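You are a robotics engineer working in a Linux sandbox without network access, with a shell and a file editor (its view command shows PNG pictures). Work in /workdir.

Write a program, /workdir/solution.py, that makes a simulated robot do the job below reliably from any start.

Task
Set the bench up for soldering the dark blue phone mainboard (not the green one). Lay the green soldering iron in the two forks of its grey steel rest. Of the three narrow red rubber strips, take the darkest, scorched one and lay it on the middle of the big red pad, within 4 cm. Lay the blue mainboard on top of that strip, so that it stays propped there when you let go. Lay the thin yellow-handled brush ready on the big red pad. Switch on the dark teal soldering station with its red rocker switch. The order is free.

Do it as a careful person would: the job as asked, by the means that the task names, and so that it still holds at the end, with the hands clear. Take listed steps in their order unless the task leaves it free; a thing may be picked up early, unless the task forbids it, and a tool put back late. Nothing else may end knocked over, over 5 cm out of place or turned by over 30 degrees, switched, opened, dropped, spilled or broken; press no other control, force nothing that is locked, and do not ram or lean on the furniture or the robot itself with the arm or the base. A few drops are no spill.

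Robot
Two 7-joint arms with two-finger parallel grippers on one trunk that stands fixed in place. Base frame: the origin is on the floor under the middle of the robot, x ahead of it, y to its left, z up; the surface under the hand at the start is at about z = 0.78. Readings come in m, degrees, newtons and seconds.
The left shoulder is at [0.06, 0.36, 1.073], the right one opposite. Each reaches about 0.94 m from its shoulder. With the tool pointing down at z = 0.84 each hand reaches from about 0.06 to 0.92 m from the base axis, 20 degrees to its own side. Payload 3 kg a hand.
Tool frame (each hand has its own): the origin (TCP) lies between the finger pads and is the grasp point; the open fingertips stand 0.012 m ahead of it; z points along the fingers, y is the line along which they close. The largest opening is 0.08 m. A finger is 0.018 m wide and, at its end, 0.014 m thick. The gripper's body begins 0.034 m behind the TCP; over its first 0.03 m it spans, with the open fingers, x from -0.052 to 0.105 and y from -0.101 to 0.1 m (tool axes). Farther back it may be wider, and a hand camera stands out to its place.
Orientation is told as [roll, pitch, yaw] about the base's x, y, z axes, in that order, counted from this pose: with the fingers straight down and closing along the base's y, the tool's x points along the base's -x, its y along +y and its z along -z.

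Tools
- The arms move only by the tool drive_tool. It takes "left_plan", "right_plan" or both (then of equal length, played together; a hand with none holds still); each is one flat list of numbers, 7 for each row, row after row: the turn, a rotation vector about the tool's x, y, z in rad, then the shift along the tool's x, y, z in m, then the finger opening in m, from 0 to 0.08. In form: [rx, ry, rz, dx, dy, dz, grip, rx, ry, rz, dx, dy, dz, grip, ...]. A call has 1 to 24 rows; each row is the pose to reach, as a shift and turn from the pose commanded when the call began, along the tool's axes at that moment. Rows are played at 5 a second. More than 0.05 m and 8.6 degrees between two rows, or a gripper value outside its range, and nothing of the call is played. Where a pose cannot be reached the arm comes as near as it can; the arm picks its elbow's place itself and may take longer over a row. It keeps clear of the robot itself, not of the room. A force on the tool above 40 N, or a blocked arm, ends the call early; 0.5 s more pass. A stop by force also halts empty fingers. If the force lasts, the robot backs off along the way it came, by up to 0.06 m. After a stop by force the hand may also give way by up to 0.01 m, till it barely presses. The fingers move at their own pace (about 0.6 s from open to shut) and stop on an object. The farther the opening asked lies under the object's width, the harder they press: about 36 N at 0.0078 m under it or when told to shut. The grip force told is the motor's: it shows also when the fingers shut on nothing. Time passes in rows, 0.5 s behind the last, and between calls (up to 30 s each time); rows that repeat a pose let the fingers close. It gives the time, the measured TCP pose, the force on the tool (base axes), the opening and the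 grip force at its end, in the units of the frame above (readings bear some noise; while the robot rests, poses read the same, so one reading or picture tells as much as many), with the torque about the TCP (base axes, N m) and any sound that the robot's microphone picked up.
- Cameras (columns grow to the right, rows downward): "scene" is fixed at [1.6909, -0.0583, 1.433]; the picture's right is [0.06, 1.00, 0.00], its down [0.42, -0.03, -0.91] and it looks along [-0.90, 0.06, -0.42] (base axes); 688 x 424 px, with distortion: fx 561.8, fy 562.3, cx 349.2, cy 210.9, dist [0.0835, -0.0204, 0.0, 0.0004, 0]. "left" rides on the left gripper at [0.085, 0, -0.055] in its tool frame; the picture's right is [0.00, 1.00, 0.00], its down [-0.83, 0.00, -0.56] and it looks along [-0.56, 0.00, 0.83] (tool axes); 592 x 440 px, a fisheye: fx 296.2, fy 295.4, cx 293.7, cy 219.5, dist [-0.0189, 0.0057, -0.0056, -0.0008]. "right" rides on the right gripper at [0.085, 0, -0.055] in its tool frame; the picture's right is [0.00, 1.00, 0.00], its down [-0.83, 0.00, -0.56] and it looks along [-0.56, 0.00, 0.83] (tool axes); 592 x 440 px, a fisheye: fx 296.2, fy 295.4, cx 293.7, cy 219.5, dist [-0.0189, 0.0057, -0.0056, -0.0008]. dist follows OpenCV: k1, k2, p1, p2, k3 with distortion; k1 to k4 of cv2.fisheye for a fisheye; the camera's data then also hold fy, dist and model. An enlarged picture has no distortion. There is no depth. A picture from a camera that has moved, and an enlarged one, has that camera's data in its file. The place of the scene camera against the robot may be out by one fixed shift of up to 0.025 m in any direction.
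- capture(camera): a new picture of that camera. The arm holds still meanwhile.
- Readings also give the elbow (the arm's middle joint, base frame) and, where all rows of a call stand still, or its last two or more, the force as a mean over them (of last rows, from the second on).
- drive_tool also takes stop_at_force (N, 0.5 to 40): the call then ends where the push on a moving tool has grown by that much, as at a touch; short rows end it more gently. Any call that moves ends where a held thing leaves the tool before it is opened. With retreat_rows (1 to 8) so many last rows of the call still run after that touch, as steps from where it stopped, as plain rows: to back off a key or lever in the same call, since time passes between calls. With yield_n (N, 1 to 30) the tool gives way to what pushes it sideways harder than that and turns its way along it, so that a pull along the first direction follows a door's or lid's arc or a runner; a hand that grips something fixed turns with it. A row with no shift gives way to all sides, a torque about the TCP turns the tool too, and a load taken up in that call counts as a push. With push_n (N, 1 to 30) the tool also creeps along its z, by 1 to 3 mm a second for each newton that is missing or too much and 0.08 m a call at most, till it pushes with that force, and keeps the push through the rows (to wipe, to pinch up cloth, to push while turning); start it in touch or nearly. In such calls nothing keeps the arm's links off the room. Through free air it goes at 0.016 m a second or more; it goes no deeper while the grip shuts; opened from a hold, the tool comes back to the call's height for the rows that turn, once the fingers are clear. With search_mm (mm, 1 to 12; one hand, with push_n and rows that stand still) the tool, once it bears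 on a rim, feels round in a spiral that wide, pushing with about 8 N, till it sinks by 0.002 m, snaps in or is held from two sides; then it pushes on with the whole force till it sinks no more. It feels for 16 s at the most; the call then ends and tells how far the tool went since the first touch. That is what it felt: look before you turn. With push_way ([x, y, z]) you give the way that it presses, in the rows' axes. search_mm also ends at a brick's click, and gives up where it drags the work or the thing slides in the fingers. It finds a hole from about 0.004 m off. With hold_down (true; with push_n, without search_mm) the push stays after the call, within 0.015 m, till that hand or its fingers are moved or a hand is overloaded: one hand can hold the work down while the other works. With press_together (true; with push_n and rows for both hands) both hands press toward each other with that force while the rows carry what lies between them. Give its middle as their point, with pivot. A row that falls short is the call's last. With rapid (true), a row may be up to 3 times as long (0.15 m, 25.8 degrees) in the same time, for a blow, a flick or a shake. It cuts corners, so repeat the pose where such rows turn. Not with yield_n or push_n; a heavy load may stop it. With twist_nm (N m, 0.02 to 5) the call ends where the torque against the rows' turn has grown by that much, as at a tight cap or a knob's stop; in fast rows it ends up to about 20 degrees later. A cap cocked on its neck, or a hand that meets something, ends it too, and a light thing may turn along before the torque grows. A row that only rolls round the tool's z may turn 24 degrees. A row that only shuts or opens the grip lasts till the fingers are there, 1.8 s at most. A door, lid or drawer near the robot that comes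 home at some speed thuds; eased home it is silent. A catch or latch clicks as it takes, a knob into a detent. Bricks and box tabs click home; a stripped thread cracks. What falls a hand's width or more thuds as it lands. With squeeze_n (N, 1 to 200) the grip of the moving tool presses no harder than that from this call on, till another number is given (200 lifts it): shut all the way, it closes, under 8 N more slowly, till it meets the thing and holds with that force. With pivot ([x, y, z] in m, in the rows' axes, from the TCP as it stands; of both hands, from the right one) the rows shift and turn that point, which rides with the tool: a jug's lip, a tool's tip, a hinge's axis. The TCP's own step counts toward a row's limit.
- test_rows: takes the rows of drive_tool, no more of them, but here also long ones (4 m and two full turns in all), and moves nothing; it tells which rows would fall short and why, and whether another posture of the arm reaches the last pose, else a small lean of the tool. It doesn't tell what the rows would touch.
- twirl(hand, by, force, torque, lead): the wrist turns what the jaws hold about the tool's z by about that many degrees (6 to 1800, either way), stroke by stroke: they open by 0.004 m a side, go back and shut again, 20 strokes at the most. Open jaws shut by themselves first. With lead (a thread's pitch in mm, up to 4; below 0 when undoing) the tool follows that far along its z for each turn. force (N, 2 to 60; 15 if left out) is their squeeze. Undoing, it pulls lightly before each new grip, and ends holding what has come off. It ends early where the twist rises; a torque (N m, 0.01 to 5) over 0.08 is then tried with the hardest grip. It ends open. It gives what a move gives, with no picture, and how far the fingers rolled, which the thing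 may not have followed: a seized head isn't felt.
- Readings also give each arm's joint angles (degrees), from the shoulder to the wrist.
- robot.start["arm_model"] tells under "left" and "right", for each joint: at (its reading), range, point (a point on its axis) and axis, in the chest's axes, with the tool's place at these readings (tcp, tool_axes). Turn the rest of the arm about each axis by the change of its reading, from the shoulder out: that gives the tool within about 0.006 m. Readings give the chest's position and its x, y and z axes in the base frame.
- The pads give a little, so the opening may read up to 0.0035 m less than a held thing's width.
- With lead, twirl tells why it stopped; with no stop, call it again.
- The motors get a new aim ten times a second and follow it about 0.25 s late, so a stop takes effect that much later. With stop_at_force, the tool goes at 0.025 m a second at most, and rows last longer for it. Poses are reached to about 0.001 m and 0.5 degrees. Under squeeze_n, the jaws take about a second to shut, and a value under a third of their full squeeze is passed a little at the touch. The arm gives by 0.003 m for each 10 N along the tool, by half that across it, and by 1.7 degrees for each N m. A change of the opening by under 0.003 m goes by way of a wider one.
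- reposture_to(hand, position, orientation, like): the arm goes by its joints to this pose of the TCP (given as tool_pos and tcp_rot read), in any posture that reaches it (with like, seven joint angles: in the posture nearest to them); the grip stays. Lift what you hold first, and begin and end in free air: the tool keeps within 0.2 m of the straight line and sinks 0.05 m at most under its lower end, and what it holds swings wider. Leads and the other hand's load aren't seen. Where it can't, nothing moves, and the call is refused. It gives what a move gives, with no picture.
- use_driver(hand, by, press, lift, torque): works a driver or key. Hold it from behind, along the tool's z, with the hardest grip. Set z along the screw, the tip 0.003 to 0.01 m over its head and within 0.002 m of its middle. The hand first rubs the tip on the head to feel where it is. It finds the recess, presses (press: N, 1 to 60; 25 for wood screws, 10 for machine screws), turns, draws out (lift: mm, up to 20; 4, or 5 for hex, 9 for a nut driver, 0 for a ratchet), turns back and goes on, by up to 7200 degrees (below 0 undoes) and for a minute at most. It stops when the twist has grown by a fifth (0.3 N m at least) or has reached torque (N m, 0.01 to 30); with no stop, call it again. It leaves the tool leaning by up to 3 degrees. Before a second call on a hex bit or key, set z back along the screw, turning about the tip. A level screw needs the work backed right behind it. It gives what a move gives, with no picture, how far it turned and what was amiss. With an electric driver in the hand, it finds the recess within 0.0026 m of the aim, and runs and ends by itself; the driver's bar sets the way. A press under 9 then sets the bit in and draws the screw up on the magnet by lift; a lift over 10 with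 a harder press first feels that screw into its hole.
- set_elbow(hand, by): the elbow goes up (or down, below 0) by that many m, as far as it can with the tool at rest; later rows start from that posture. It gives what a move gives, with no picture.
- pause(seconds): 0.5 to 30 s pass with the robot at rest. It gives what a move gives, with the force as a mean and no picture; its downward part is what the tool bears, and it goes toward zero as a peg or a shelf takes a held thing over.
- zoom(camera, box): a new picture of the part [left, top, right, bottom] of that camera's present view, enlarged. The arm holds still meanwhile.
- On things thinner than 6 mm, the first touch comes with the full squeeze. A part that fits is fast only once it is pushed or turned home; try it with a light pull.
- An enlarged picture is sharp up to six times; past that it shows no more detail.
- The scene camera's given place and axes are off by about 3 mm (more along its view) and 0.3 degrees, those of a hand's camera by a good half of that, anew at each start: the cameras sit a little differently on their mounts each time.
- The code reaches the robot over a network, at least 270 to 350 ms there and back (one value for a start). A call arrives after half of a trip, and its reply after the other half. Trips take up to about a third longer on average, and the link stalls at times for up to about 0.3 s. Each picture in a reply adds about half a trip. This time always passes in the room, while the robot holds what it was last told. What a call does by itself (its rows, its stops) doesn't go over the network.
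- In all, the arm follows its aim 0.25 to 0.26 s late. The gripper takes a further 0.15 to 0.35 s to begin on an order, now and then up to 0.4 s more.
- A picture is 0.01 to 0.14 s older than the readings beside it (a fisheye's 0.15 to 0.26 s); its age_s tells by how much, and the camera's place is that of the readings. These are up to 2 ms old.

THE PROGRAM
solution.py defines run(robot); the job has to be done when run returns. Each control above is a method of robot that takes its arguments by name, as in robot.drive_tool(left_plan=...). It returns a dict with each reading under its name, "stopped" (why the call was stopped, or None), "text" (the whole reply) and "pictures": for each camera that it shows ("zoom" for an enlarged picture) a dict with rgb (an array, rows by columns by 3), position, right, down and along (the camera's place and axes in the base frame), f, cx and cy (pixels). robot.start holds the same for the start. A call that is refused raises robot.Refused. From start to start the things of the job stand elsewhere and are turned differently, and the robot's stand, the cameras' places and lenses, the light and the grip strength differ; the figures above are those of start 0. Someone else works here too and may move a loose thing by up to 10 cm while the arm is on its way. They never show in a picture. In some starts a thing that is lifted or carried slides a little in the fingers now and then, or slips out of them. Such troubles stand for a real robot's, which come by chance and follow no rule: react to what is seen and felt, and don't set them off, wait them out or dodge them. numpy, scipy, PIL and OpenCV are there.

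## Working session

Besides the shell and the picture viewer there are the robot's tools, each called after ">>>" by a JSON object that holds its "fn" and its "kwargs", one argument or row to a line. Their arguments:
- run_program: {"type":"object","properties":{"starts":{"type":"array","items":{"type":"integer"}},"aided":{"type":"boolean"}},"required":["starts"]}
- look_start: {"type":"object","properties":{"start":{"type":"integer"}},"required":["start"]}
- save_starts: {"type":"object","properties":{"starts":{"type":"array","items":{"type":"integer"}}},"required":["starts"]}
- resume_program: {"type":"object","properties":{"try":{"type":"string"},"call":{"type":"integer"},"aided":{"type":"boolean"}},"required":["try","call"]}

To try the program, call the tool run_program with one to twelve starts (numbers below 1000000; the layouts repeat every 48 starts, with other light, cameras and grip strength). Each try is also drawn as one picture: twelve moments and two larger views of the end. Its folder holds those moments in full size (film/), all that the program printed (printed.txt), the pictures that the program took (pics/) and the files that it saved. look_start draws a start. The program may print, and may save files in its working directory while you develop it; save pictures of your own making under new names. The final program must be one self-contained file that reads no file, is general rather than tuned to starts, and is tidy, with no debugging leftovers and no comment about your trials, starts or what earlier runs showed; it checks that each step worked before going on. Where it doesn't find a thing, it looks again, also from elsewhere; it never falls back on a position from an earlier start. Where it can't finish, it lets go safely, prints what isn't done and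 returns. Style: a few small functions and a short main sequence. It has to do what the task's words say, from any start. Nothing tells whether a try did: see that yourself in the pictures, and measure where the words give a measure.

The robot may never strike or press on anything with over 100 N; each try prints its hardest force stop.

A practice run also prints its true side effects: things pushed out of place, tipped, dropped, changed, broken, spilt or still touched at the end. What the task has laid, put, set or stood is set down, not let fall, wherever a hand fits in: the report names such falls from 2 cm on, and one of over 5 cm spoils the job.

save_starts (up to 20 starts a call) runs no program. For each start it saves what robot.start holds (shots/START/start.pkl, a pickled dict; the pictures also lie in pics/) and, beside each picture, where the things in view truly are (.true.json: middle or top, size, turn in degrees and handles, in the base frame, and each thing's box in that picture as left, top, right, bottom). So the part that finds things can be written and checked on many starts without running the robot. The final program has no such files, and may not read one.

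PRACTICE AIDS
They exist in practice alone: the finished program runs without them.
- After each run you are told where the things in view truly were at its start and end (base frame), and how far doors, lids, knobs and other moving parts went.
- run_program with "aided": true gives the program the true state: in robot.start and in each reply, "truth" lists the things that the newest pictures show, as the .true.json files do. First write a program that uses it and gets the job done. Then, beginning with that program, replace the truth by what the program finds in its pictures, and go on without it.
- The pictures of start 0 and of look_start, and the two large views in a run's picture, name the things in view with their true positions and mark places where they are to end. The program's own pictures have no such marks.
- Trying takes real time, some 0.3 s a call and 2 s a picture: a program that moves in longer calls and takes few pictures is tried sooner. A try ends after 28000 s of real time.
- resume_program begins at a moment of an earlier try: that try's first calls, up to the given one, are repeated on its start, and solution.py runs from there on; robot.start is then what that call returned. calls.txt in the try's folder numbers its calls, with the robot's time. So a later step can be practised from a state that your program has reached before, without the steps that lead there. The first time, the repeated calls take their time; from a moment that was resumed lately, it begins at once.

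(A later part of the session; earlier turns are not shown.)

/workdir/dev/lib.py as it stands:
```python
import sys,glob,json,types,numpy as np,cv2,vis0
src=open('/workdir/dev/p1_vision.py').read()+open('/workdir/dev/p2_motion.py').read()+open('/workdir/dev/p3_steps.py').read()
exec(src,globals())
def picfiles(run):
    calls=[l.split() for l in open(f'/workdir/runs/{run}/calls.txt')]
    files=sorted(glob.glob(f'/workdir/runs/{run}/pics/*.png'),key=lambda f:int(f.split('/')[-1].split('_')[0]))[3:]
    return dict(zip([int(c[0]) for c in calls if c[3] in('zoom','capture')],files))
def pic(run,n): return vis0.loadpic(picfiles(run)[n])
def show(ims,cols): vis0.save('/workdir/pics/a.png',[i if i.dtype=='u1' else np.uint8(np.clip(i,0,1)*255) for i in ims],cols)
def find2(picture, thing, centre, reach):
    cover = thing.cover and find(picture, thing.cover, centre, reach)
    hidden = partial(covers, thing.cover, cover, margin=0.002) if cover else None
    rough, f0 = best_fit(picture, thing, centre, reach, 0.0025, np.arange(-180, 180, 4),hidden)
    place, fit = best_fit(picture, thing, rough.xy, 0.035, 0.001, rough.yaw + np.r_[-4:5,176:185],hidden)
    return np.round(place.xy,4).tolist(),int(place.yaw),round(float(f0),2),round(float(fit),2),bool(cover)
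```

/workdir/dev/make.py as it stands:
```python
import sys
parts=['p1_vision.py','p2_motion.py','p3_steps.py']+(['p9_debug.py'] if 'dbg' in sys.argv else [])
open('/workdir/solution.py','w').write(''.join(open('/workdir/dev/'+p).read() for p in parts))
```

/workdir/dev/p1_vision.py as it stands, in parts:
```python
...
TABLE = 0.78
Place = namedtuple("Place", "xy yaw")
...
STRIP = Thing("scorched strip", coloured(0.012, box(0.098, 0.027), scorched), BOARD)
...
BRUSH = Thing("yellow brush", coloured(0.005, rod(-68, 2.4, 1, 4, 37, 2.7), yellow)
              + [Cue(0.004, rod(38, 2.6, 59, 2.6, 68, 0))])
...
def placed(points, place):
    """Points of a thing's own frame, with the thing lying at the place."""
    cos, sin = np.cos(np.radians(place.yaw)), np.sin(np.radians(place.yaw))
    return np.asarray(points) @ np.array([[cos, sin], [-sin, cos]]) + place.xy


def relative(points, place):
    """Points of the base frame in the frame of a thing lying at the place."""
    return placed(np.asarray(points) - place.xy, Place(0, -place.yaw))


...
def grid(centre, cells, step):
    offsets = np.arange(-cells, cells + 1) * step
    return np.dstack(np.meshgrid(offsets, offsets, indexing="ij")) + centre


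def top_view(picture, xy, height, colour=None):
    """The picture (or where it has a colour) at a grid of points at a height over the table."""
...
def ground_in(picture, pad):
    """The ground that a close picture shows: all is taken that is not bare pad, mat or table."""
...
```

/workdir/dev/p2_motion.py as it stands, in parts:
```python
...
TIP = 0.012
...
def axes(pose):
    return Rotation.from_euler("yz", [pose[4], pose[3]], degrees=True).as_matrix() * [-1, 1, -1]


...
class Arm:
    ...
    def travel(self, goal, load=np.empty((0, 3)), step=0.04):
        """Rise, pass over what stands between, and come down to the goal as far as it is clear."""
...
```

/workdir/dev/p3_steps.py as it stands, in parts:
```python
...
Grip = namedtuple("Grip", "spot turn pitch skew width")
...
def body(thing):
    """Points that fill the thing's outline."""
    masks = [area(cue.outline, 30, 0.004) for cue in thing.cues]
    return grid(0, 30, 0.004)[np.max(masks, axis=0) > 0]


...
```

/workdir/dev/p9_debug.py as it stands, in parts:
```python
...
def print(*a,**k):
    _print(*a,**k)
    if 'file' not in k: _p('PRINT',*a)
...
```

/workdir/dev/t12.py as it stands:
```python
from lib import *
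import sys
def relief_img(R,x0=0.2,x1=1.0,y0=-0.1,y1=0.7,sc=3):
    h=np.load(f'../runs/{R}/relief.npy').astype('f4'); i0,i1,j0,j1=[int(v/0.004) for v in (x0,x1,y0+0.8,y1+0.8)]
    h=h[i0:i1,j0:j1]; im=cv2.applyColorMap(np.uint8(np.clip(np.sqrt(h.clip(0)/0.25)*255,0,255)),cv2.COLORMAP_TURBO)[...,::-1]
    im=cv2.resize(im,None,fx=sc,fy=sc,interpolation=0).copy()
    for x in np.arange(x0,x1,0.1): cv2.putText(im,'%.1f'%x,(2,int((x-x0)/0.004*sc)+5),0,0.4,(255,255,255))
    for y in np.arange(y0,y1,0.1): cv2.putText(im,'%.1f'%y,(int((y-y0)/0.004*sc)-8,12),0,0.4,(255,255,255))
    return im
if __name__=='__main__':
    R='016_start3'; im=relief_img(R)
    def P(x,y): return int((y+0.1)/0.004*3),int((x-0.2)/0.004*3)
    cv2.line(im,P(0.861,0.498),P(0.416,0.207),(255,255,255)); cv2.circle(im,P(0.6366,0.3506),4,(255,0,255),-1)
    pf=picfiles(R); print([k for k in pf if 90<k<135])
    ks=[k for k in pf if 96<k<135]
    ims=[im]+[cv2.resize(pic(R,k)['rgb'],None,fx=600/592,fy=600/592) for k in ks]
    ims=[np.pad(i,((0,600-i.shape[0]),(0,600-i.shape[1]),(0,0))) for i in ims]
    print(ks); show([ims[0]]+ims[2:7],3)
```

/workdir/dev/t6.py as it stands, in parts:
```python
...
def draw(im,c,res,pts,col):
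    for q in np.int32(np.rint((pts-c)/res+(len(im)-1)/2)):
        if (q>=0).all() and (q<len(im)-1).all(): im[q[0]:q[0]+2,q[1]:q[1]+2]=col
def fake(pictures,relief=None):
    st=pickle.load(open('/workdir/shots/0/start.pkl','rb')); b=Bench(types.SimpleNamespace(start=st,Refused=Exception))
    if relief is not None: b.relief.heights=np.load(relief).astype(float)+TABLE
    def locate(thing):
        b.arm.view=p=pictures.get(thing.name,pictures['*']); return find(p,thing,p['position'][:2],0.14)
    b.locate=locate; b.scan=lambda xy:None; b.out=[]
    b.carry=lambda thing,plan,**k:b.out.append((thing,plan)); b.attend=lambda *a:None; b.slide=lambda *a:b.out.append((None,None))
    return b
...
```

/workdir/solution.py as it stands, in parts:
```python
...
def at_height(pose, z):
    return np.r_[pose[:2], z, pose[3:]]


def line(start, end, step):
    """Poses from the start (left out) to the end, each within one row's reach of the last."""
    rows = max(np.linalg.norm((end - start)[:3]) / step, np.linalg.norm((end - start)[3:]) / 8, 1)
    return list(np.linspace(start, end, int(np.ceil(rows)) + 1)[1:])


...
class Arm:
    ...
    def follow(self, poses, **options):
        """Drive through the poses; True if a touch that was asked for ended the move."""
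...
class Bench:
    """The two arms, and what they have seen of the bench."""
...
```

View /workdir/pics/a.png

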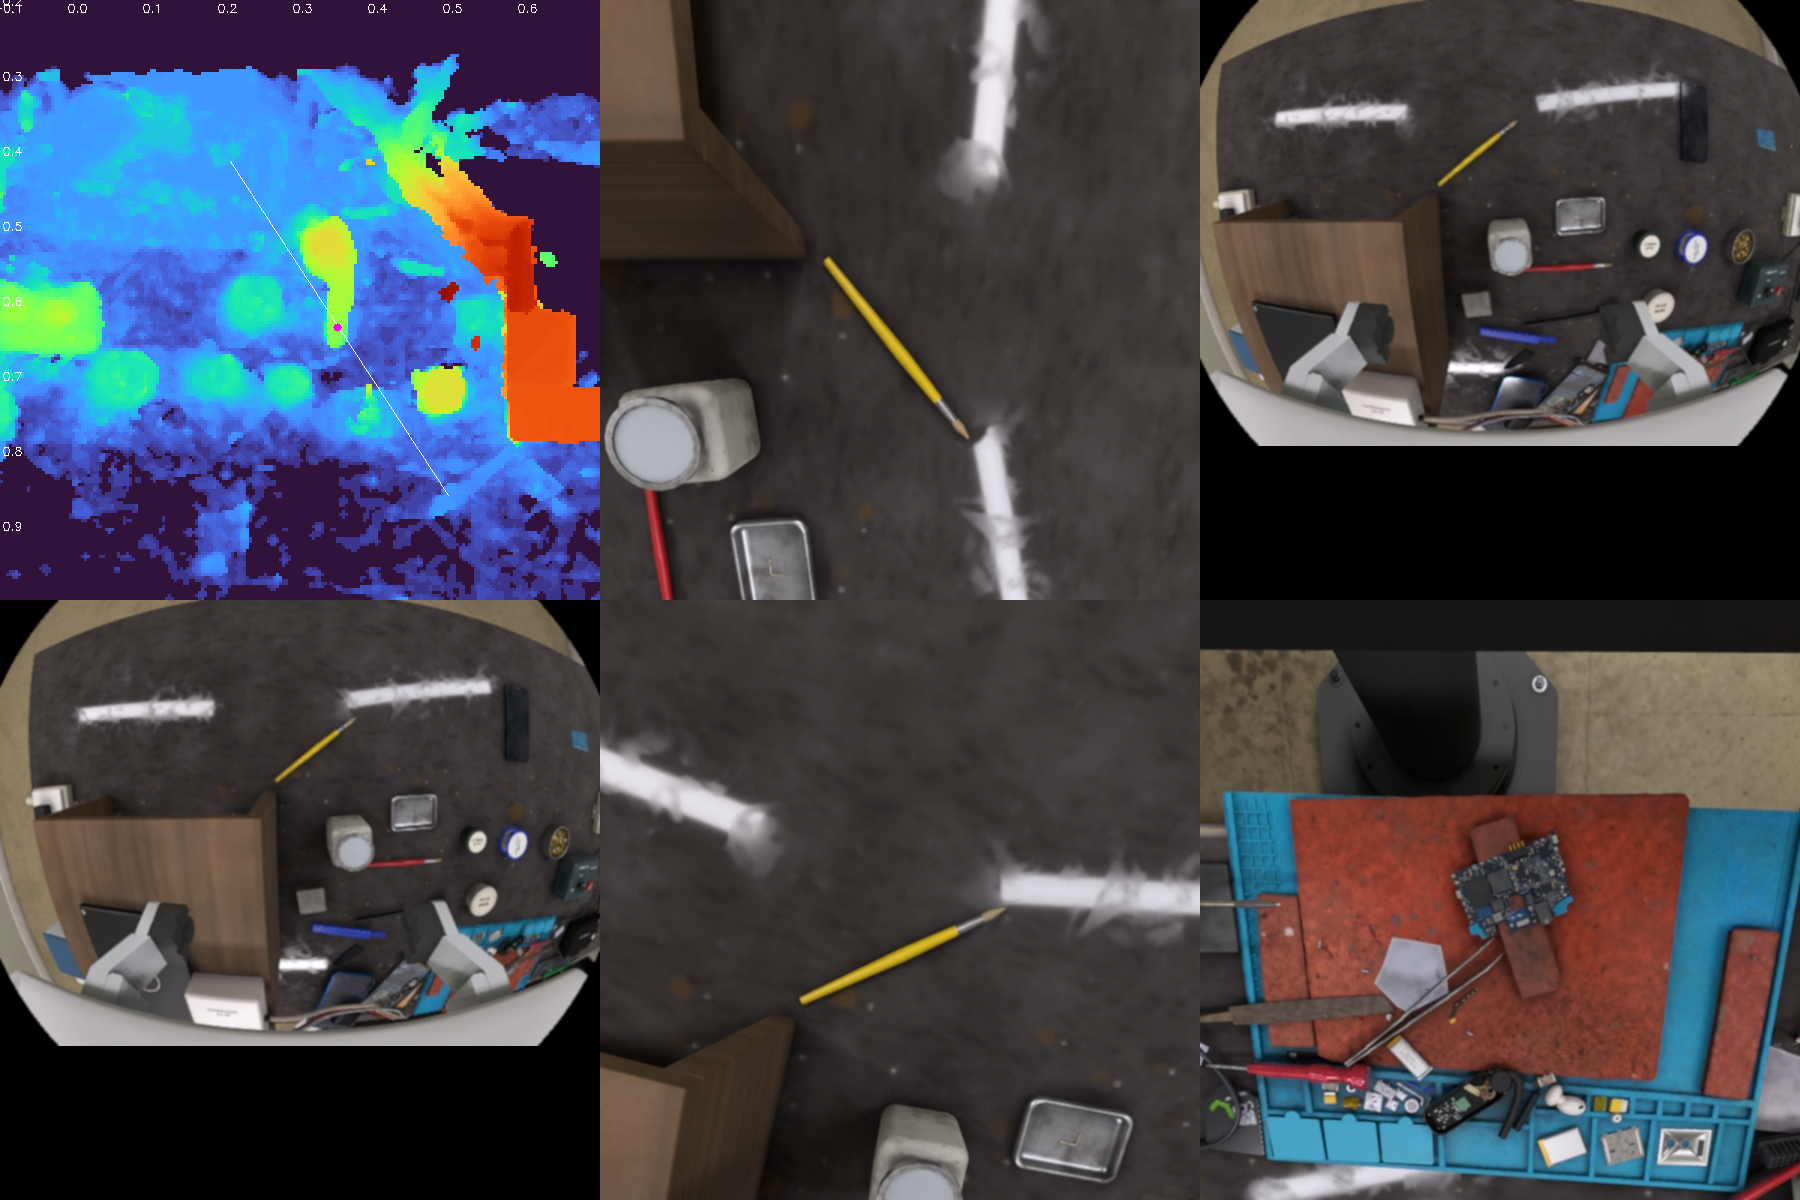

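```bash
cd /workdir && python -c "
import cv2,numpy as np
a=cv2.imread('runs/016_start3/film/04_286s.png');print(a.shape)
b=cv2.imread('runs/016_start3/film/05_452s.png')
cv2.imwrite('pics/a.png',np.hstack([a,b]))"; grep -A12 '"alcohol' shots/3/pics/*left*.true.json | head -30; ls shots/3/pics; python - <<'E'
import json,glob
for f in glob.glob('/workdir/shots/11/pics/*.true.json'):
    d=json.load(open(f)); d=d if isinstance(d,list) else d.get('things',d)
    for t in d:
        if 'alcohol' in t['name'] or 'shelf' in t['name'] or 'brush' in t['name']: print(f[-20:],t)
E
```

```text
(400, 640, 3)
000_left.json
000_left.png
000_left.true.json
000_right.json
000_right.png
000_right.true.json
000_scene.json
000_scene.png
000_scene.true.json
/000_scene.true.json {'name': 'yellow flux brush', 'centre': [0.69, 0.472, 0.784], 'size': [0.136, 0.008, 0.008], 'yaw': -1.0, 'tilt': 1, 'foot_top_z': [0.779, 0.789], 'box': [571, 324, 616, 384]}
/000_right.true.json {'name': 'yellow flux brush', 'centre': [0.69, 0.472, 0.784], 'size': [0.136, 0.008, 0.008], 'yaw': -1.0, 'tilt': 1, 'foot_top_z': [0.779, 0.789], 'box': [559, 218, 578, 257]}
s/000_left.true.json {'name': 'yellow flux brush', 'centre': [0.69, 0.472, 0.784], 'size': [0.136, 0.008, 0.008], 'yaw': -1.0, 'tilt': 1, 'foot_top_z': [0.779, 0.789], 'box': [480, 178, 497, 221]}
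```

View /workdir/pics/a.png

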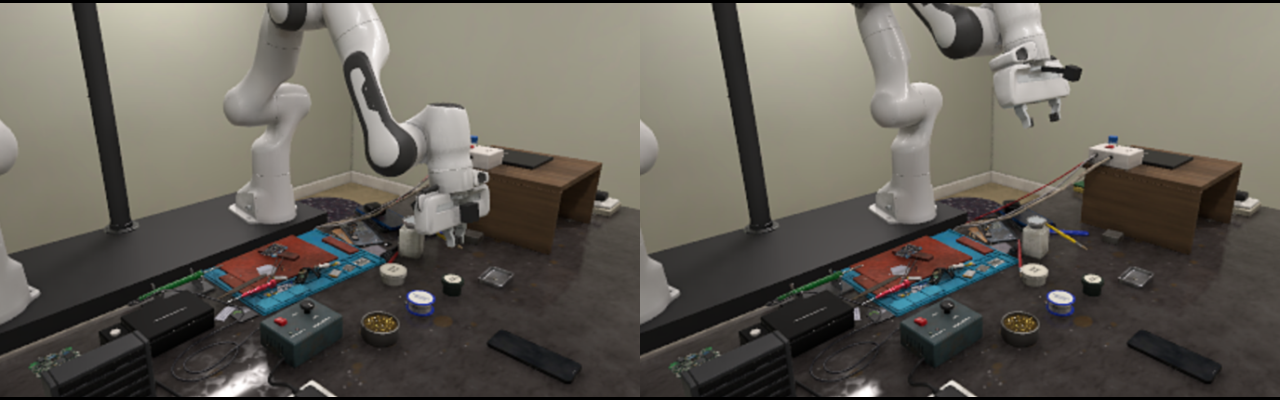

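```bash
cd /workdir/dev && cat > t13.py <<'E'
from t6 import *
R='016_start3'
b=fake({},f'../runs/{R}/relief.npy'); h=b.relief.heights
h[int(0.46/.004):int(0.66/.004),int((0.27+.8)/.004):int((0.38+.8)/.004)]=TABLE
print(np.round(h[int(0.68/.004):int(0.76/.004):2,int((0.45+.8)/.004):int((0.53+.8)/.004):2],3))
a=b.arm; a.pose=np.array([0.8615,0.4987,0.794,-21,-12]); a.width=0.0047
grip=Grip((0.042,0),0,-12,30,0.007)
flat = relative(body(BRUSH), Place(grip.spot, grip.turn))
load = np.c_[flat, np.full(len(flat), -TIP)] @ axes([0, 0, 0, 0, grip.pitch])
print(load.min(0),load.max(0))
a.follow=lambda poses,**k:[print(np.round(p,3),np.round((load@axes(p).T+p[:3])[[0,-1]],3).tolist()) for p in poses]
a.travel(np.array([0.416,0.207,0.822,8,-12]),load,step=0.02)
E
python t13.py
```

```text
[[0.782 0.782 0.782 0.782 0.782 0.783 0.788 0.784 0.784 0.787]
 [0.782 0.782 0.782 0.807 0.803 0.847 0.78  0.846 0.808 0.782]
 [0.832 0.842 0.851 0.861 0.866 0.866 0.864 0.866 0.851 0.791]
 [0.829 0.847 0.852 0.869 0.866 0.866 0.871 0.87  0.869 0.793]
 [0.79  0.85  0.854 0.87  0.869 0.866 0.866 0.87  0.87  0.815]
 [0.782 0.854 0.859 0.869 0.869 0.869 0.866 0.869 0.872 0.815]
 [0.784 0.841 0.858 0.869 0.869 0.869 0.87  0.87  0.87  0.815]
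 [0.784 0.839 0.844 0.866 0.866 0.864 0.87  0.87  0.864 0.798]
 [0.787 0.82  0.84  0.865 0.865 0.864 0.861 0.855 0.806 0.796]
 [0.788 0.787 0.79  0.823 0.818 0.802 0.797 0.793 0.793 0.792]]
[-0.0229369  -0.004      -0.01113251] [0.11009118 0.004      0.01714348]
[  0.862   0.499   0.811 -21.    -12.   ] [[0.757, 0.534, 0.799], [0.886, 0.489, 0.799]]
[  0.862   0.499   0.827 -21.    -12.   ] [[0.757, 0.534, 0.815], [0.886, 0.489, 0.815]]
[  0.862   0.499   0.844 -21.    -12.   ] [[0.757, 0.534, 0.832], [0.886, 0.489, 0.832]]
[  0.862   0.499   0.861 -21.    -12.   ] [[0.757, 0.534, 0.849], [0.886, 0.489, 0.849]]
[  0.862   0.499   0.878 -21.    -12.   ] [[0.757, 0.534, 0.866], [0.886, 0.489, 0.866]]
[  0.862   0.499   0.894 -21.    -12.   ] [[0.757, 0.534, 0.882], [0.886, 0.489, 0.882]]
[  0.845   0.488   0.896 -19.926 -12.   ] [[0.74, 0.522, 0.884], [0.869, 0.479, 0.884]]
[  0.828   0.477   0.896 -18.852 -12.   ] [[0.723, 0.509, 0.884], [0.853, 0.469, 0.884]]
[  0.812   0.466   0.896 -17.778 -12.   ] [[0.706, 0.496, 0.884], [0.837, 0.458, 0.884]]
[  0.796   0.455   0.896 -16.704 -12.   ] [[0.689, 0.483, 0.884], [0.82, 0.448, 0.884]]
[  0.779   0.445   0.895 -15.63  -12.   ] [[0.672, 0.47, 0.883], [0.804, 0.438, 0.883]]
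[  0.763   0.434   0.894 -14.556 -12.   ] [[0.655, 0.458, 0.882], [0.788, 0.427, 0.882]]
[  0.746   0.423   0.894 -13.481 -12.   ] [[0.638, 0.445, 0.882], [0.771, 0.417, 0.882]]
[  0.738   0.418   0.886 -12.944 -12.   ] [[0.63, 0.438, 0.874], [0.763, 0.412, 0.874]]
[  0.73    0.412   0.878 -12.407 -12.   ] [[0.621, 0.432, 0.866], [0.755, 0.407, 0.866]]
[  0.713   0.401   0.878 -11.333 -12.   ] [[0.604, 0.419, 0.866], [0.738, 0.396, 0.866]]
[  0.696   0.391   0.878 -10.259 -12.   ] [[0.588, 0.406, 0.866], [0.722, 0.386, 0.866]]
[  0.68    0.38    0.876  -9.185 -12.   ] [[0.571, 0.393, 0.864], [0.706, 0.376, 0.864]]
[  0.664   0.369   0.876  -8.111 -12.   ] [[0.554, 0.381, 0.864], [0.689, 0.365, 0.864]]
[  0.655   0.364   0.867  -7.574 -12.   ] [[0.546, 0.374, 0.855], [0.681, 0.36, 0.855]]
[  0.647   0.358   0.857  -7.037 -12.   ] [[0.537, 0.368, 0.845], [0.673, 0.355, 0.845]]
[  0.631   0.347   0.856  -5.963 -12.   ] [[0.521, 0.355, 0.844], [0.656, 0.345, 0.844]]
[  0.614   0.337   0.856  -4.889 -12.   ] [[0.504, 0.342, 0.844], [0.64, 0.334, 0.844]]
[  0.606   0.331   0.839  -4.352 -12.   ] [[0.496, 0.336, 0.827], [0.632, 0.329, 0.827]]
[  0.598   0.326   0.822  -3.815 -12.   ] [[0.487, 0.329, 0.81], [0.623, 0.324, 0.81]]
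[  0.581   0.315   0.822  -2.741 -12.   ] [[0.471, 0.316, 0.81], [0.607, 0.314, 0.81]]
[  0.573   0.31    0.826  -2.204 -12.   ] [[0.463, 0.31, 0.814], [0.599, 0.309, 0.814]]
[  0.564   0.304   0.83   -1.667 -12.   ] [[0.454, 0.303, 0.818], [0.59, 0.303, 0.818]]
[  0.556   0.299   0.832  -1.13  -12.   ] [[0.446, 0.297, 0.82], [0.582, 0.298, 0.82]]
[  0.548   0.293   0.833  -0.593 -12.   ] [[0.438, 0.291, 0.821], [0.574, 0.293, 0.821]]
[  0.532   0.283   0.833   0.481 -12.   ] [[0.422, 0.278, 0.821], [0.557, 0.283, 0.821]]
[  0.515   0.272   0.833   1.556 -12.   ] [[0.405, 0.265, 0.821], [0.541, 0.273, 0.821]]
[  0.498   0.261   0.833   2.63  -12.   ] [[0.389, 0.252, 0.821], [0.524, 0.262, 0.821]]
[  0.482   0.25    0.832   3.704 -12.   ] [[0.372, 0.239, 0.82], [0.508, 0.252, 0.82]]
[  0.466   0.239   0.832   4.778 -12.   ] [[0.356, 0.226, 0.82], [0.491, 0.242, 0.82]]
[  0.457   0.234   0.828   5.315 -12.   ] [[0.348, 0.22, 0.816], [0.483, 0.236, 0.816]]
[  0.449   0.229   0.825   5.852 -12.   ] [[0.34, 0.213, 0.813], [0.475, 0.231, 0.813]]
[  0.432   0.218   0.825   6.926 -12.   ] [[0.324, 0.201, 0.813], [0.458, 0.221, 0.813]]
[  0.416   0.207   0.825   8.    -12.   ] [[0.308, 0.188, 0.813], [0.442, 0.211, 0.813]]
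[  0.416   0.207   0.825   8.    -12.   ] [[0.308, 0.188, 0.813], [0.442, 0.211, 0.813]]
[  0.416   0.207   0.825   8.    -12.   ] [[0.308, 0.188, 0.813], [0.442, 0.211, 0.813]]
[  0.416   0.207   0.825   8.    -12.   ] [[0.308, 0.188, 0.813], [0.442, 0.211, 0.813]]
```

```bash
cd /workdir/dev && grep "fit " ../runs/016_start3/log.txt | awk '$1>150 && $1<240' | cut -c1-150; cat > t14.py <<'E'
from t6 import *
R='016_start3'; pf=picfiles(R); print([k for k in pf if 60<k<100])
ims=[]; pad=Place(np.array([0.372,0.12]),-92)
for k in (62,80,95):
    p=pic(R,k); c=np.array([0.372,0.13]); res=0.0004; xy=grid(c,250,res); im=top_view(p,xy,0.008)[0]; ims.append(im.copy())
    g=ground_in(p,pad); t=g.taken[tuple(np.int32((xy-g.xy[0,0])*1000+.5).clip(0,400).transpose(2,0,1))]; im[t]=im[t]*0.5+[0,0.25,0]
    draw(im,c,res,placed(body(STRIP),Place(np.array([0.355,0.1374]),18)),(0,1,1)); ims.append(im)
show(ims[0::2]+ims[1::2],3)
E
python t14.py
```

```text
 153.6 #62   fit big red pad zoom [0.37, 0.12] -92 0.74  err [-2.0, 0.0] truth [[0.372, 0.12, 0.785], -92.0, 0]
 156.5 #64   fit big red pad zoom [0.3715, 0.119] -92 0.74  err [-0.5, -1.0] truth [[0.372, 0.12, 0.785], -92.0, 0]
 161.5 #66   fit blue mainboard zoom [0.3949, 0.2004] 89 0.66  err [-1.1, 0.4] truth [[0.396, 0.2, 0.79], 91.0, 0]
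 161.5 #66   fit scorched strip zoom [0.3619, 0.2444] -2 0.92 M err [-0.1, -0.6] truth [[0.362, 0.245, 0.787], -1.0, 0]
 161.5 #66   fit blue mainboard zoom [0.395, 0.2005] 89 0.66  err [-1.0, 0.5] truth [[0.396, 0.2, 0.79], 91.0, 0]
 195.2 #80   fit big red pad zoom [0.371, 0.119] -91 0.78  err [-1.0, 0.0] truth [[0.372, 0.119, 0.785], -92.0, 0]
 195.2 #80   fit blue mainboard zoom [0.3948, 0.1994] 91 0.68  err [-0.2, 0.4] truth [[0.395, 0.199, 0.79], 91.0, 0]
 195.2 #80   fit scorched strip zoom [0.3538, 0.1379] -161 0.79 M err [-1.2, 0.9] truth [[0.355, 0.137, 0.792], 19.0, 0]
 195.2 #80   fit blue mainboard zoom [0.3948, 0.1994] 91 0.68  err [-0.2, 0.4] truth [[0.395, 0.199, 0.79], 91.0, 0]
 195.2 #80   fit scorched strip zoom [0.3538, 0.1379] -161 0.79 M err [-1.2, 0.9] truth [[0.355, 0.137, 0.792], 19.0, 0]
 201.1 #82   fit blue mainboard zoom [0.394, 0.199] 90 0.69  err [-1.0, 0.0] truth [[0.395, 0.199, 0.79], 91.0, 0]
 230.3 #95   fit blue mainboard zoom [0.3433, 0.1349] 109 0.70  err [-0.7, -0.1] truth [[0.344, 0.135, 0.798], 110.0, 0]
 230.3 #95   fit scorched strip zoom [0.3538, 0.1379] -161 0.68 M err [-1.2, 0.9] truth [[0.355, 0.137, 0.792], 19.0, 0]
 230.3 #95   fit blue mainboard zoom [0.3425, 0.1342] 111 0.70  err [-1.5, -0.8] truth [[0.344, 0.135, 0.798], 110.0, 0]
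[62, 64, 66, 80, 82, 95, 99]
```

View /workdir/pics/a.png

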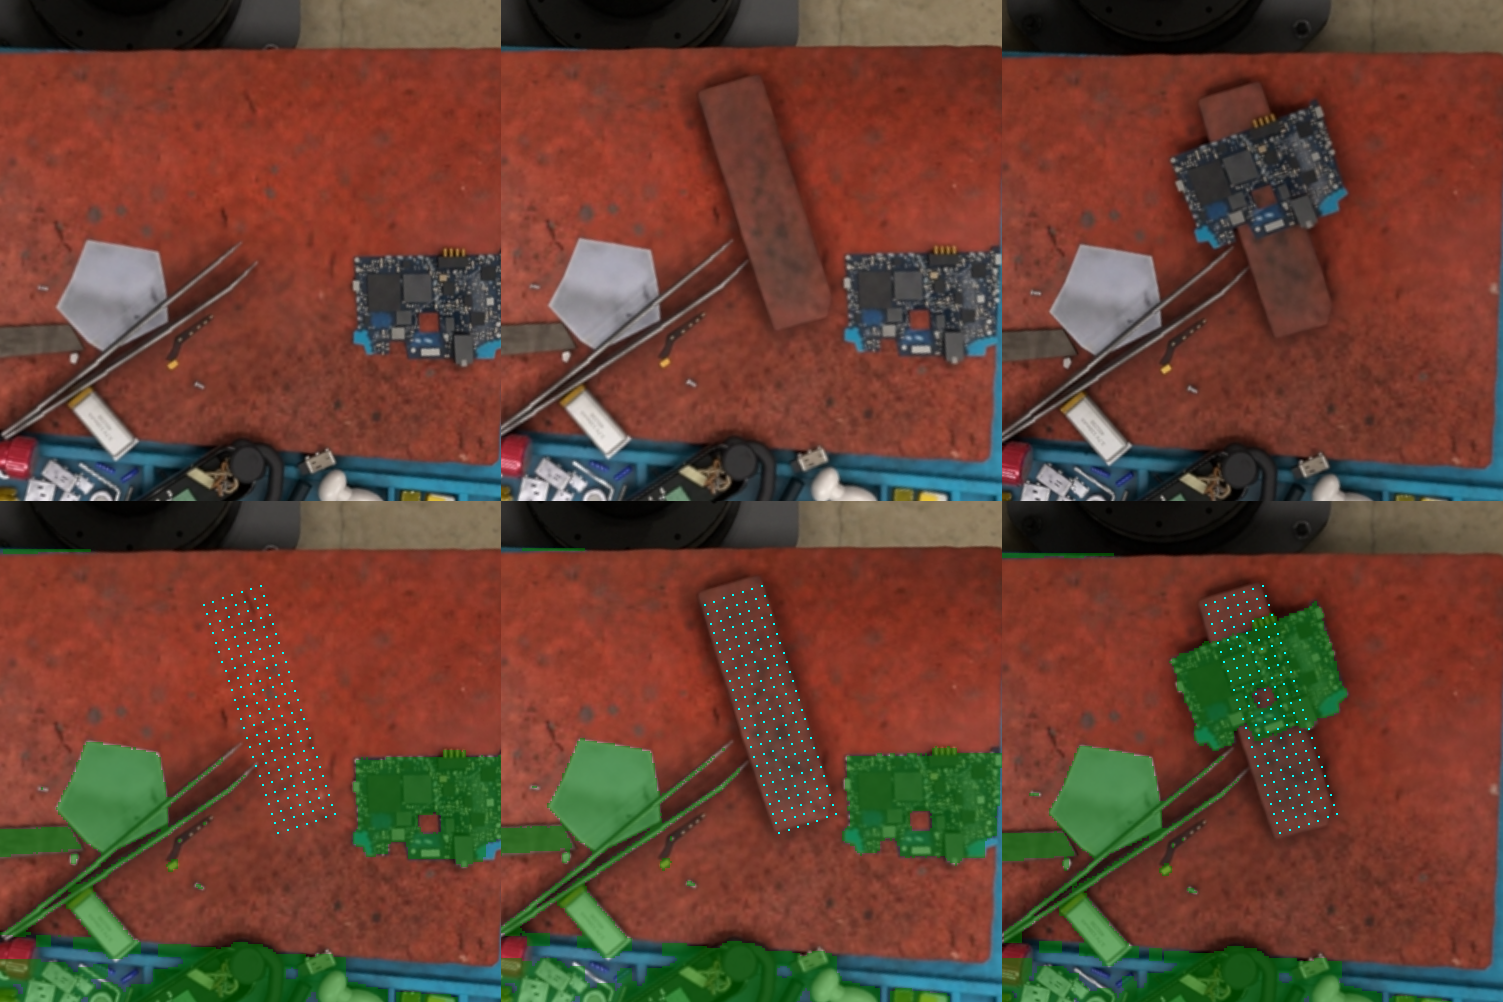

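```bash
cd /workdir/dev
cat > t15.py <<'E'
import json,glob,numpy as np,cv2
im=np.full((700,700,3),255,np.uint8)
def P(x,y): return int((y-0.0)*1000),int((x-0.45)*1000)
cv2.rectangle(im,P(0.48,0.485),P(0.78,0.69),(60,90,140),-1); cv2.rectangle(im,P(0.695,0.365),P(0.745,0.415),(150,150,150),-1)
others={}
for s in range(20):
    T={}
    for f in glob.glob(f'/workdir/shots/{s}/pics/*.true.json'):
        d=json.load(open(f)); d=d if isinstance(d,list) else d.get('things',d)
        for t in d: T[t['name']]=t
    sh=np.array(T['red soldering pad']['centre'][:2])-[0.372,0.02]; b=T['yellow flux brush']; c=np.array(b['centre'][:2])-sh
    for n,t in T.items():
        if 'centre' in t: others[n]=(np.round(np.array(t['centre'][:2])-sh,3),t.get('size'),t.get('yaw'),t.get('foot_top_z'))
    print(s,np.round(sh,2),np.round(c,3),b['yaw'])
    d=np.array([np.cos(np.radians(b['yaw'])),np.sin(np.radians(b['yaw']))])*0.068
    cv2.arrowedLine(im,P(*(c-d)),P(*(c+d)),(0,170,220),3,tipLength=0.08); cv2.putText(im,str(s),P(*c),0,0.6,(0,0,0),2)
print(len(others),[n for n in others])
cv2.imwrite('/workdir/pics/a.png',im)
E
python t15.py
```

```text
0 [0. 0.] [0.859 0.248] 112.0
1 [0.05 0.  ] [0.854 0.186] 5.0
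2 [0. 0.] [0.828 0.335] -119.0
3 [0.  0.1] [0.835 0.431] -51.0
4 [0. 0.] [0.645 0.3  ] -88.0
5 [0.05 0.  ] [0.859 0.301] 129.0
6 [0. 0.] [0.772 0.119] 78.0
7 [0.   0.05] [0.762 0.151] 91.0
8 [ 0.05 -0.05] [0.645 0.3  ] -88.0
9 [0. 0.] [0.838 0.425] -74.0
10 [ 0.05 -0.05] [0.646 0.216] -87.0
11 [-0.05  0.  ] [0.74  0.472] -1.0
12 [0.05 0.  ] [0.645 0.3  ] -88.0
13 [0.05 0.  ] [0.802 0.319] 88.0
14 [0.05 0.  ] [0.641 0.262] 90.0
15 [0. 0.] [0.637 0.266] -98.0
16 [0. 0.] [0.85  0.281] 104.0
17 [0.   0.05] [0.757 0.149] 83.0
18 [ 0.   -0.05] [0.645 0.3  ] -88.0
19 [ 0.05 -0.05] [0.645 0.3  ] -88.0
44 ['soldering iron', 'scorched rubber block', 'red soldering pad', 'blue phone mainboard', 'yellow flux brush', 'soldering station switch', 'flux jar lid', 'fan rotor', 'flux jar', 'board brush', 'tan supply lead', 'broken display piece', 'camera bracket', 'solder mask jar lid', 'black jack adapter', 'white supply lead', 'beige supply lead', 'charger switch', 'red supply lead', 'earbud case lid', 'long rubber block', 'large shield can', 'temperature dial', 'curing box lid', 'soldering iron cord', 'soldering station', 'fume fan', 'curing box cord', 'fume fan switch', 'fume fan cord', 'fume fan plug', 'curing box button', 'soldering station plug', 'curing box plug', 'soldering station cord', 'UV curing box', 'alcohol dispenser', 'red mask brush', 'earbud cell', 'white earbud', 'taped sensor', 'earpiece speaker', 'square lithium cell', 'paper warranty label']
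```

View /workdir/pics/a.png

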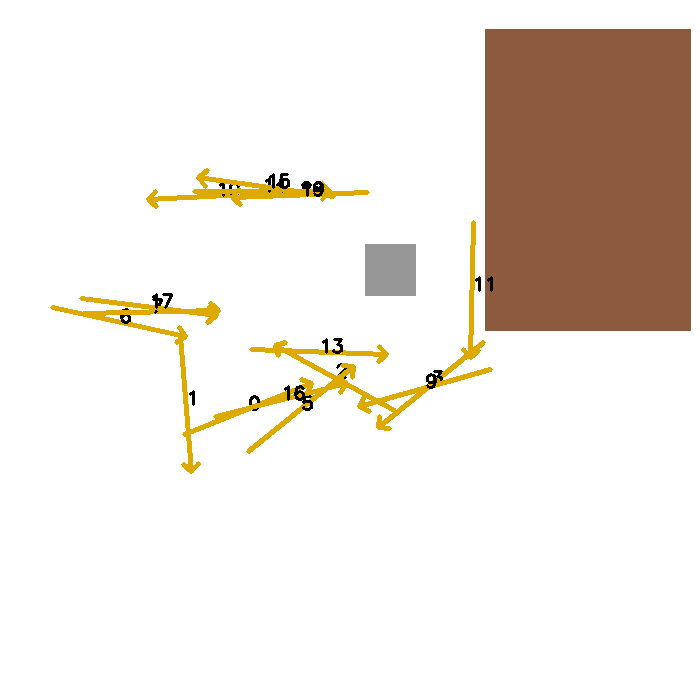

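```bash
cd /workdir && grep -v "  fit\|  plan" runs/016_start13/log.txt | cut -c1-260 | sed -n '7,40p'; python dev/make.py && cat >> solution.py <<'E'

def run(robot):
    b=Bench(robot); a=b.arm; a.opening=0
    def tell(tag):
        r=robot.capture(camera='scene'); t=[t for t in r['truth'] if t['name']=='yellow flux brush']
        print(tag,np.round(a.pose,3),a.width,t and {k:t[0][k] for k in('centre','yaw','tilt','foot_top_z')})
    tell('gripped')
    a.follow(line(a.pose,at_height(a.pose,0.894),0.02)); tell('up')
    robot.pause(seconds=5); tell('5 s')
    a.follow(line(a.pose,a.pose+[0,-0.2,0,0,0],0.02)); tell('moved')
    robot.pause(seconds=10); tell('10 s')
E
```

```text
 102.3 #40 jaws 0.0202 0.0204
 117.7 #47 CARRY left blue mainboard 1.15 ((0.01, 0.0), 0, 0, 0, 0.044) [0.427, 0.096, 0.8, -127.0, 0.0] [0.377, -0.057, 0.8, -182.0, 0.0]
 128.9 #50 touch [0.4265, 0.0967, 0.8005, -126.7, 0.2] off [-1.0, 1.2, 0.5]
 131.8 #51 jaws 0 0.0421
 133.3 #52 jaws 0 0.0423
 136.2 #53 !! [0.392, -0.0161, 0.8195] [-0.5, 0.1, -167.2] 0.0248 stopped in row 10 (left hand): the held thing left the tool; the commanded pose is now the measured one None [] [28.7, 20.5, 18.0, 136.1, -15.4, 25.4, -107.5]
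 136.2 #53 PRINT strip_on_pad: stopped in row 10 (left hand): the held thing left the tool; the commanded pose is now the measured one
 142.6 #57 jaws 0.0101 0.0101
 160.7 #67 CARRY left blue mainboard 0.80 ((0.0, 0.0), 90, 0, 0, 0.063) [0.422, 0.064, 0.8, -49.0, 0.0] [0.374, -0.046, 0.8, -2.0, 0.0]
 174.0 #71 touch [0.4213, 0.0631, 0.8003, -48.8, 0.1] off [-0.7, -0.8, 0.3]
 176.0 #72 jaws 0 0.0613
 177.6 #73 jaws 0 0.0609
 184.4 #76 touch [0.3751, -0.0445, 0.8005, -2.0, 0.0] off [1.4, 1.4, 0.5]
 187.0 #78 jaws 0.0709 0.0709
 217.7 #90 SLID [0.4128, 0.1462]
 229.5 #96 CARRY left scorched strip 1.19 ((0.024, 0.0), 0, 0, 0, 0.027) [0.391, 0.147, 0.8, -181.0, 0.0] [0.39, 0.04, 0.804, -162.0, 0.0]
 240.9 #99 touch [0.3922, 0.146, 0.8002, -181.1, 0.0] off [0.9, -0.7, 0.2]
 244.1 #100 jaws 0 0.0257
 245.5 #101 jaws 0 0.0252
 252.4 #104 touch [0.3886, 0.0398, 0.8053, -161.9, 0.0] off [-1.1, -0.1, 1.3]
 255.1 #106 jaws 0.0352 0.0349
 265.8 #111 CARRY left blue mainboard 0.94 ((0.0, 0.0), 90, 0, 0, 0.063) [0.375, -0.046, 0.8, -2.0, 0.0] [0.41, 0.047, 0.808, -71.0, 0.0]
 278.7 #115 touch [0.3763, -0.0456, 0.8002, -2.0, 0.2] off [1.2, -0.1, 0.2]
 280.7 #116 jaws 0 0.0612
 282.4 #117 jaws 0 0.0612
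 289.9 #120 touch [0.4094, 0.0471, 0.8084, -71.2, 0.0] off [-0.2, -0.2, 0.4]
 292.6 #122 jaws 0.0712 0.0711
 317.8 #133 CARRY left yellow brush 3.96 ((0.0, 0.0), 0, 12, 15, 0.007) [0.853, 0.32, 0.794, 103.0, 12.0] [0.425, 0.114, 0.802, -2.0, 12.0]
 337.9 #138 touch [0.854, 0.3194, 0.7939, 102.9, 11.9] off [1.0, -0.1, 0.3]
 339.9 #139 jaws 0 0.0142
 341.4 #140 jaws 0 0.0075
 354.2 #144 touch [0.4254, 0.1142, 0.8029, -2.1, 11.9] off [0.1, 0.3, 1.3]
 356.7 #146 jaws 0.0175 0.0175
 392.0 #160 camera error right [ 0.00038823 -0.00144889]
```

>>> {"fn": "resume_program", "kwargs": {
  "try": "016_start3",
  "call": 113,
  "aided": true
}}

```text
start 3: the program ran to its end; ended at 305 s after 9 calls; force stops 0; side effects: flux brush is still touched; picture: runs/017_start3/film.png
truly, at the start (base frame, m): soldering iron middle [0.321, 0.053, 0.795], turned -101.0 degrees; iron rest top [0.347, -0.105, 0.804], turned -90.0 degrees; scorched rubber block middle [0.409, 0.245, 0.787], turned 0.0 degrees; red soldering pad middle [0.372, 0.12, 0.785], turned -92.0 degrees; blue phone mainboard middle [0.396, 0.2, 0.79], turned 91.0 degrees; yellow flux brush middle [0.835, 0.531, 0.784], turned -51.0 degrees; soldering station switch middle [0.606, -0.068, 0.83], turned to -12.0 degrees (shut -12.0, open 12.0); tan supply lead middle [0.415, 0.428, 0.845]; white supply lead middle [0.401, 0.43, 0.844]; beige supply lead middle [0.409, 0.438, 0.84]; red supply lead middle [0.388, 0.44, 0.832]; charger switch middle [0.54, 0.625, 0.987], turned to -12.0 degrees (shut -12.0, open 12.0); black jack adapter middle [0.492, 0.364, 0.783], turned -98.0 degrees; broken display piece middle [0.498, 0.325, 0.781], turned 0.0 degrees; earbud case lid middle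 [0.368, 0.466, 0.823], turned to -0.0 degrees (shut 0.0, open 105.0); long rubber block middle [0.417, 0.275, 0.787], turned 0.0 degrees
truly, at the end (base frame, m): soldering iron middle [0.345, -0.091, 0.811], turned -90.0 degrees; iron rest top [0.347, -0.105, 0.804], turned -90.0 degrees; scorched rubber block middle [0.355, 0.137, 0.792], turned 19.0 degrees; red soldering pad middle [0.372, 0.119, 0.785], turned -92.0 degrees; blue phone mainboard middle [0.344, 0.135, 0.798], turned 110.0 degrees; yellow flux brush middle [0.82, 0.315, 0.873], turned -21.0 degrees; soldering station switch middle [0.606, -0.068, 0.83], turned to -12.0 degrees (shut -12.0, open 12.0); small black phone middle [0.9, 0.2, 0.784], turned -90.0 degrees; solder mask jar lid middle [0.71, 0.285, 0.805], turned -90.0 degrees; steel screw tray middle [0.75, 0.39, 0.786], turned -86.0 degrees; solder mask jar middle [0.71, 0.285, 0.793], turned -90.0 degrees; solder reel middle [0.69, 0.188, 0.792], turned -170.0 degrees; red mask brush middle [0.672, 0.4, 0.784], turned -88.0 degrees; alcohol dispenser middle [0.72, 0.49, 0.822], turned -85.0 degrees; flux jar lid middle [0.6, 0.24, 0.801], turned -90.0 degrees; flux jar middle [0.6, 0.24, 0.791], turned -90.0 degrees
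truly, parts that move: soldering station switch turns from -12 (shut) to 12 (open) degrees: -12 at the start, -12 to -12 on the way, -12 at the end; charger switch turns from -12 (shut) to 12 (open) degrees: -12 at the start, -12 to -12 on the way, -12 at the end; earbud case lid turns from 0 (shut) to 105 (open) degrees: -0 at the start, -0 to -0 on the way, -0 at the end; temperature dial turns from 0 (shut) to 240 (open) degrees: 120 at the start, 120 to 120 on the way, 120 at the end; curing box lid turns from 0 (shut) to 100 (open) degrees: -0 at the start, -0 to -0 on the way, -0 at the end; right mat lid turns from 0 (shut) to 130 (open) degrees: -0 at the start, -0 to -0 on the way, -0 at the end; middle mat lid turns from 0 (shut) to 130 (open) degrees: -0 at the start, -0 to -0 on the way, -0 at the end; curing box button slides from 0 (shut) to 2 (open) mm: -0 at the start, -0 to -0 on the way, -0 at the end
gripped [  0.862   0.498   0.794 -21.1   -12.2  ] 0.0048 {'centre': [0.819, 0.515, 0.785], 'yaw': -21.0, 'tilt': 178, 'foot_top_z': [0.78, 0.789]}
up [  0.862   0.498   0.894 -21.1   -12.1  ] 0.0048 {'centre': [0.82, 0.514, 0.873], 'yaw': -21.0, 'tilt': 166, 'foot_top_z': [0.853, 0.892]}
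5 s [  0.862   0.498   0.894 -21.1   -12.1  ] 0.0048 {'centre': [0.82, 0.514, 0.873], 'yaw': -21.0, 'tilt': 166, 'foot_top_z': [0.853, 0.892]}
moved [  0.862   0.299   0.894 -21.1   -12.1  ] 0.0048 {'centre': [0.82, 0.315, 0.873], 'yaw': -21.0, 'tilt': 166, 'foot_top_z': [0.854, 0.893]}
10 s [  0.862   0.299   0.894 -21.1   -12.1  ] 0.0048 {'centre': [0.82, 0.315, 0.873], 'yaw': -21.0, 'tilt': 166, 'foot_top_z': [0.854, 0.893]}
```

```bash
cd /workdir
python dev/make.py dbg; grep -n "fit yellow" runs/016_start11/log.txt | head -5 | cut -c1-170; grep "fit " runs/016_start13/log.txt | awk '$1>130 && $1<165' | cut -c1-160
cd dev; python - <<'E'
from t12 import *
R='016_start11'; im=relief_img(R,0.55,0.85,0.3,0.6,8)
pf=picfiles(R); print([k for k in pf if 140<k<185])
p=pic(R,165); xy=grid(np.array([0.70,0.45]),299,0.0005); v=top_view(p,xy,0.004)[0]
v=np.pad(v,((0,1),(0,1),(0,0))); show([im[:600,:600],v],2)
h=np.load(f'../runs/{R}/relief.npy').astype('f4'); np.set_printoptions(linewidth=200)
print(np.int32(h[int(0.70/.004):int(0.77/.004),int((0.44+.8)/.004):int((0.51+.8)/.004)]*1000))
E
```

```text
9:  37.3 #14   fit yellow brush wide [0.6885, 0.4725] 0 0.81  err [-1.5, 0.5] truth [[0.69, 0.472, 0.784], -1.0, 1]
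100: 324.7 #146   fit yellow brush zoom [0.6885, 0.471] 0 0.79  err [-1.5, -1.0] truth [[0.69, 0.472, 0.784], -1.0, 1]
112: 348.2 #158   fit yellow brush zoom [0.6885, 0.471] -1 0.80  err [-1.5, -1.0] truth [[0.69, 0.472, 0.784], -1.0, 1]
113: 362.3 #165   fit yellow brush zoom [0.6885, 0.471] -1 0.78  err [-1.5, -1.0] truth [[0.69, 0.472, 0.784], -1.0, 1]
121: 389.1 #174   fit yellow brush zoom [0.6885, 0.471] 0 0.80  err [-1.5, -1.0] truth [[0.69, 0.472, 0.784], -1.0, 1]
 148.6 #61   fit big red pad zoom [0.4215, 0.019] -92 0.77  err [-0.5, -1.0] truth [[0.422, 0.02, 0.785], -92.0, 0]
 152.7 #63   fit blue mainboard zoom [0.4225, 0.065] -140 0.72  err [1.5, 2.0] truth [[0.421, 0.063, 0.79], -139.0, 0]
 152.7 #63   fit scorched strip zoom [0.46, 0.1445] -2 0.84 M err [1.0, -0.5] truth [[0.459, 0.145, 0.787], 0.0, 0]
 157.2 #65   fit blue mainboard zoom [0.422, 0.0624] -139 0.70  err [1.0, -0.6] truth [[0.421, 0.063, 0.79], -139.0, 0]
 160.7 #67   fit blue mainboard zoom [0.422, 0.0639] -139 0.71  err [1.0, 0.9] truth [[0.421, 0.063, 0.79], -139.0, 0]
[144, 146, 156, 158, 161, 163, 165, 172, 174, 177, 179, 181]
[[  9   8   8   8   7   8   9  10  17  42 161 165 165 165 165 165 165]
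 [  8   7   7   8   8   8   9  11  18  42 161 165 165 165 165 165 165]
 [  5   6   7   7   7   8   9  11  19  54 161 165 165 165 165 165 165]
 [  5   6   7   7   7   8   9  10  19  54 161 165 165 165 165 165 165]
 [  5   6   7   8   8   8   9  10  16  53 161 165 165 165 165 165 165]
 [  6   7   7   8   8   8   9  10  15  44 161 165 165 165 165 165 165]
 [  7   7   7   7   7   8   9   9  13  45 164 165 165 165 165 165 165]
 [  7   7   6   6   7   9   9   9  11  13 164 165 165 165 165 165 165]
 [  7   5   5   5   6   8  10   9  10  12 120 164 165 165 165 165 165]
 [  3   4   4   3   4   7  10   9   9  10 119 122 163 164 165 165 165]
 [  1   3   3   3   3   3   8   9   9   8 118 118 118  29   8   8   9]
 [  1   1   2   3   3   8   8   9   9   7   7 118  29  19  16   6   7]
 [  1   1   2   2   2   8   9   9  10   9   6   6   7  16  10   2   6]
 [  3   3   3   1   1   4   8   9  10   9   7   6   3   7   8   8   2]
 [  3   3   3   1   1   4   6   8   9   9   8   6   4   5   8   8   8]
 [  3   3   3   1   4   4   7   8   8   8   8   6   5   5   5   8   8]
 [  2   3   3   2   3   4   6   7   7   6   6   6   5   5   5   4   5]
 [  2   2   2   3   3   3   3   4   4   4   3   3   3   3   3   2   1]]
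```

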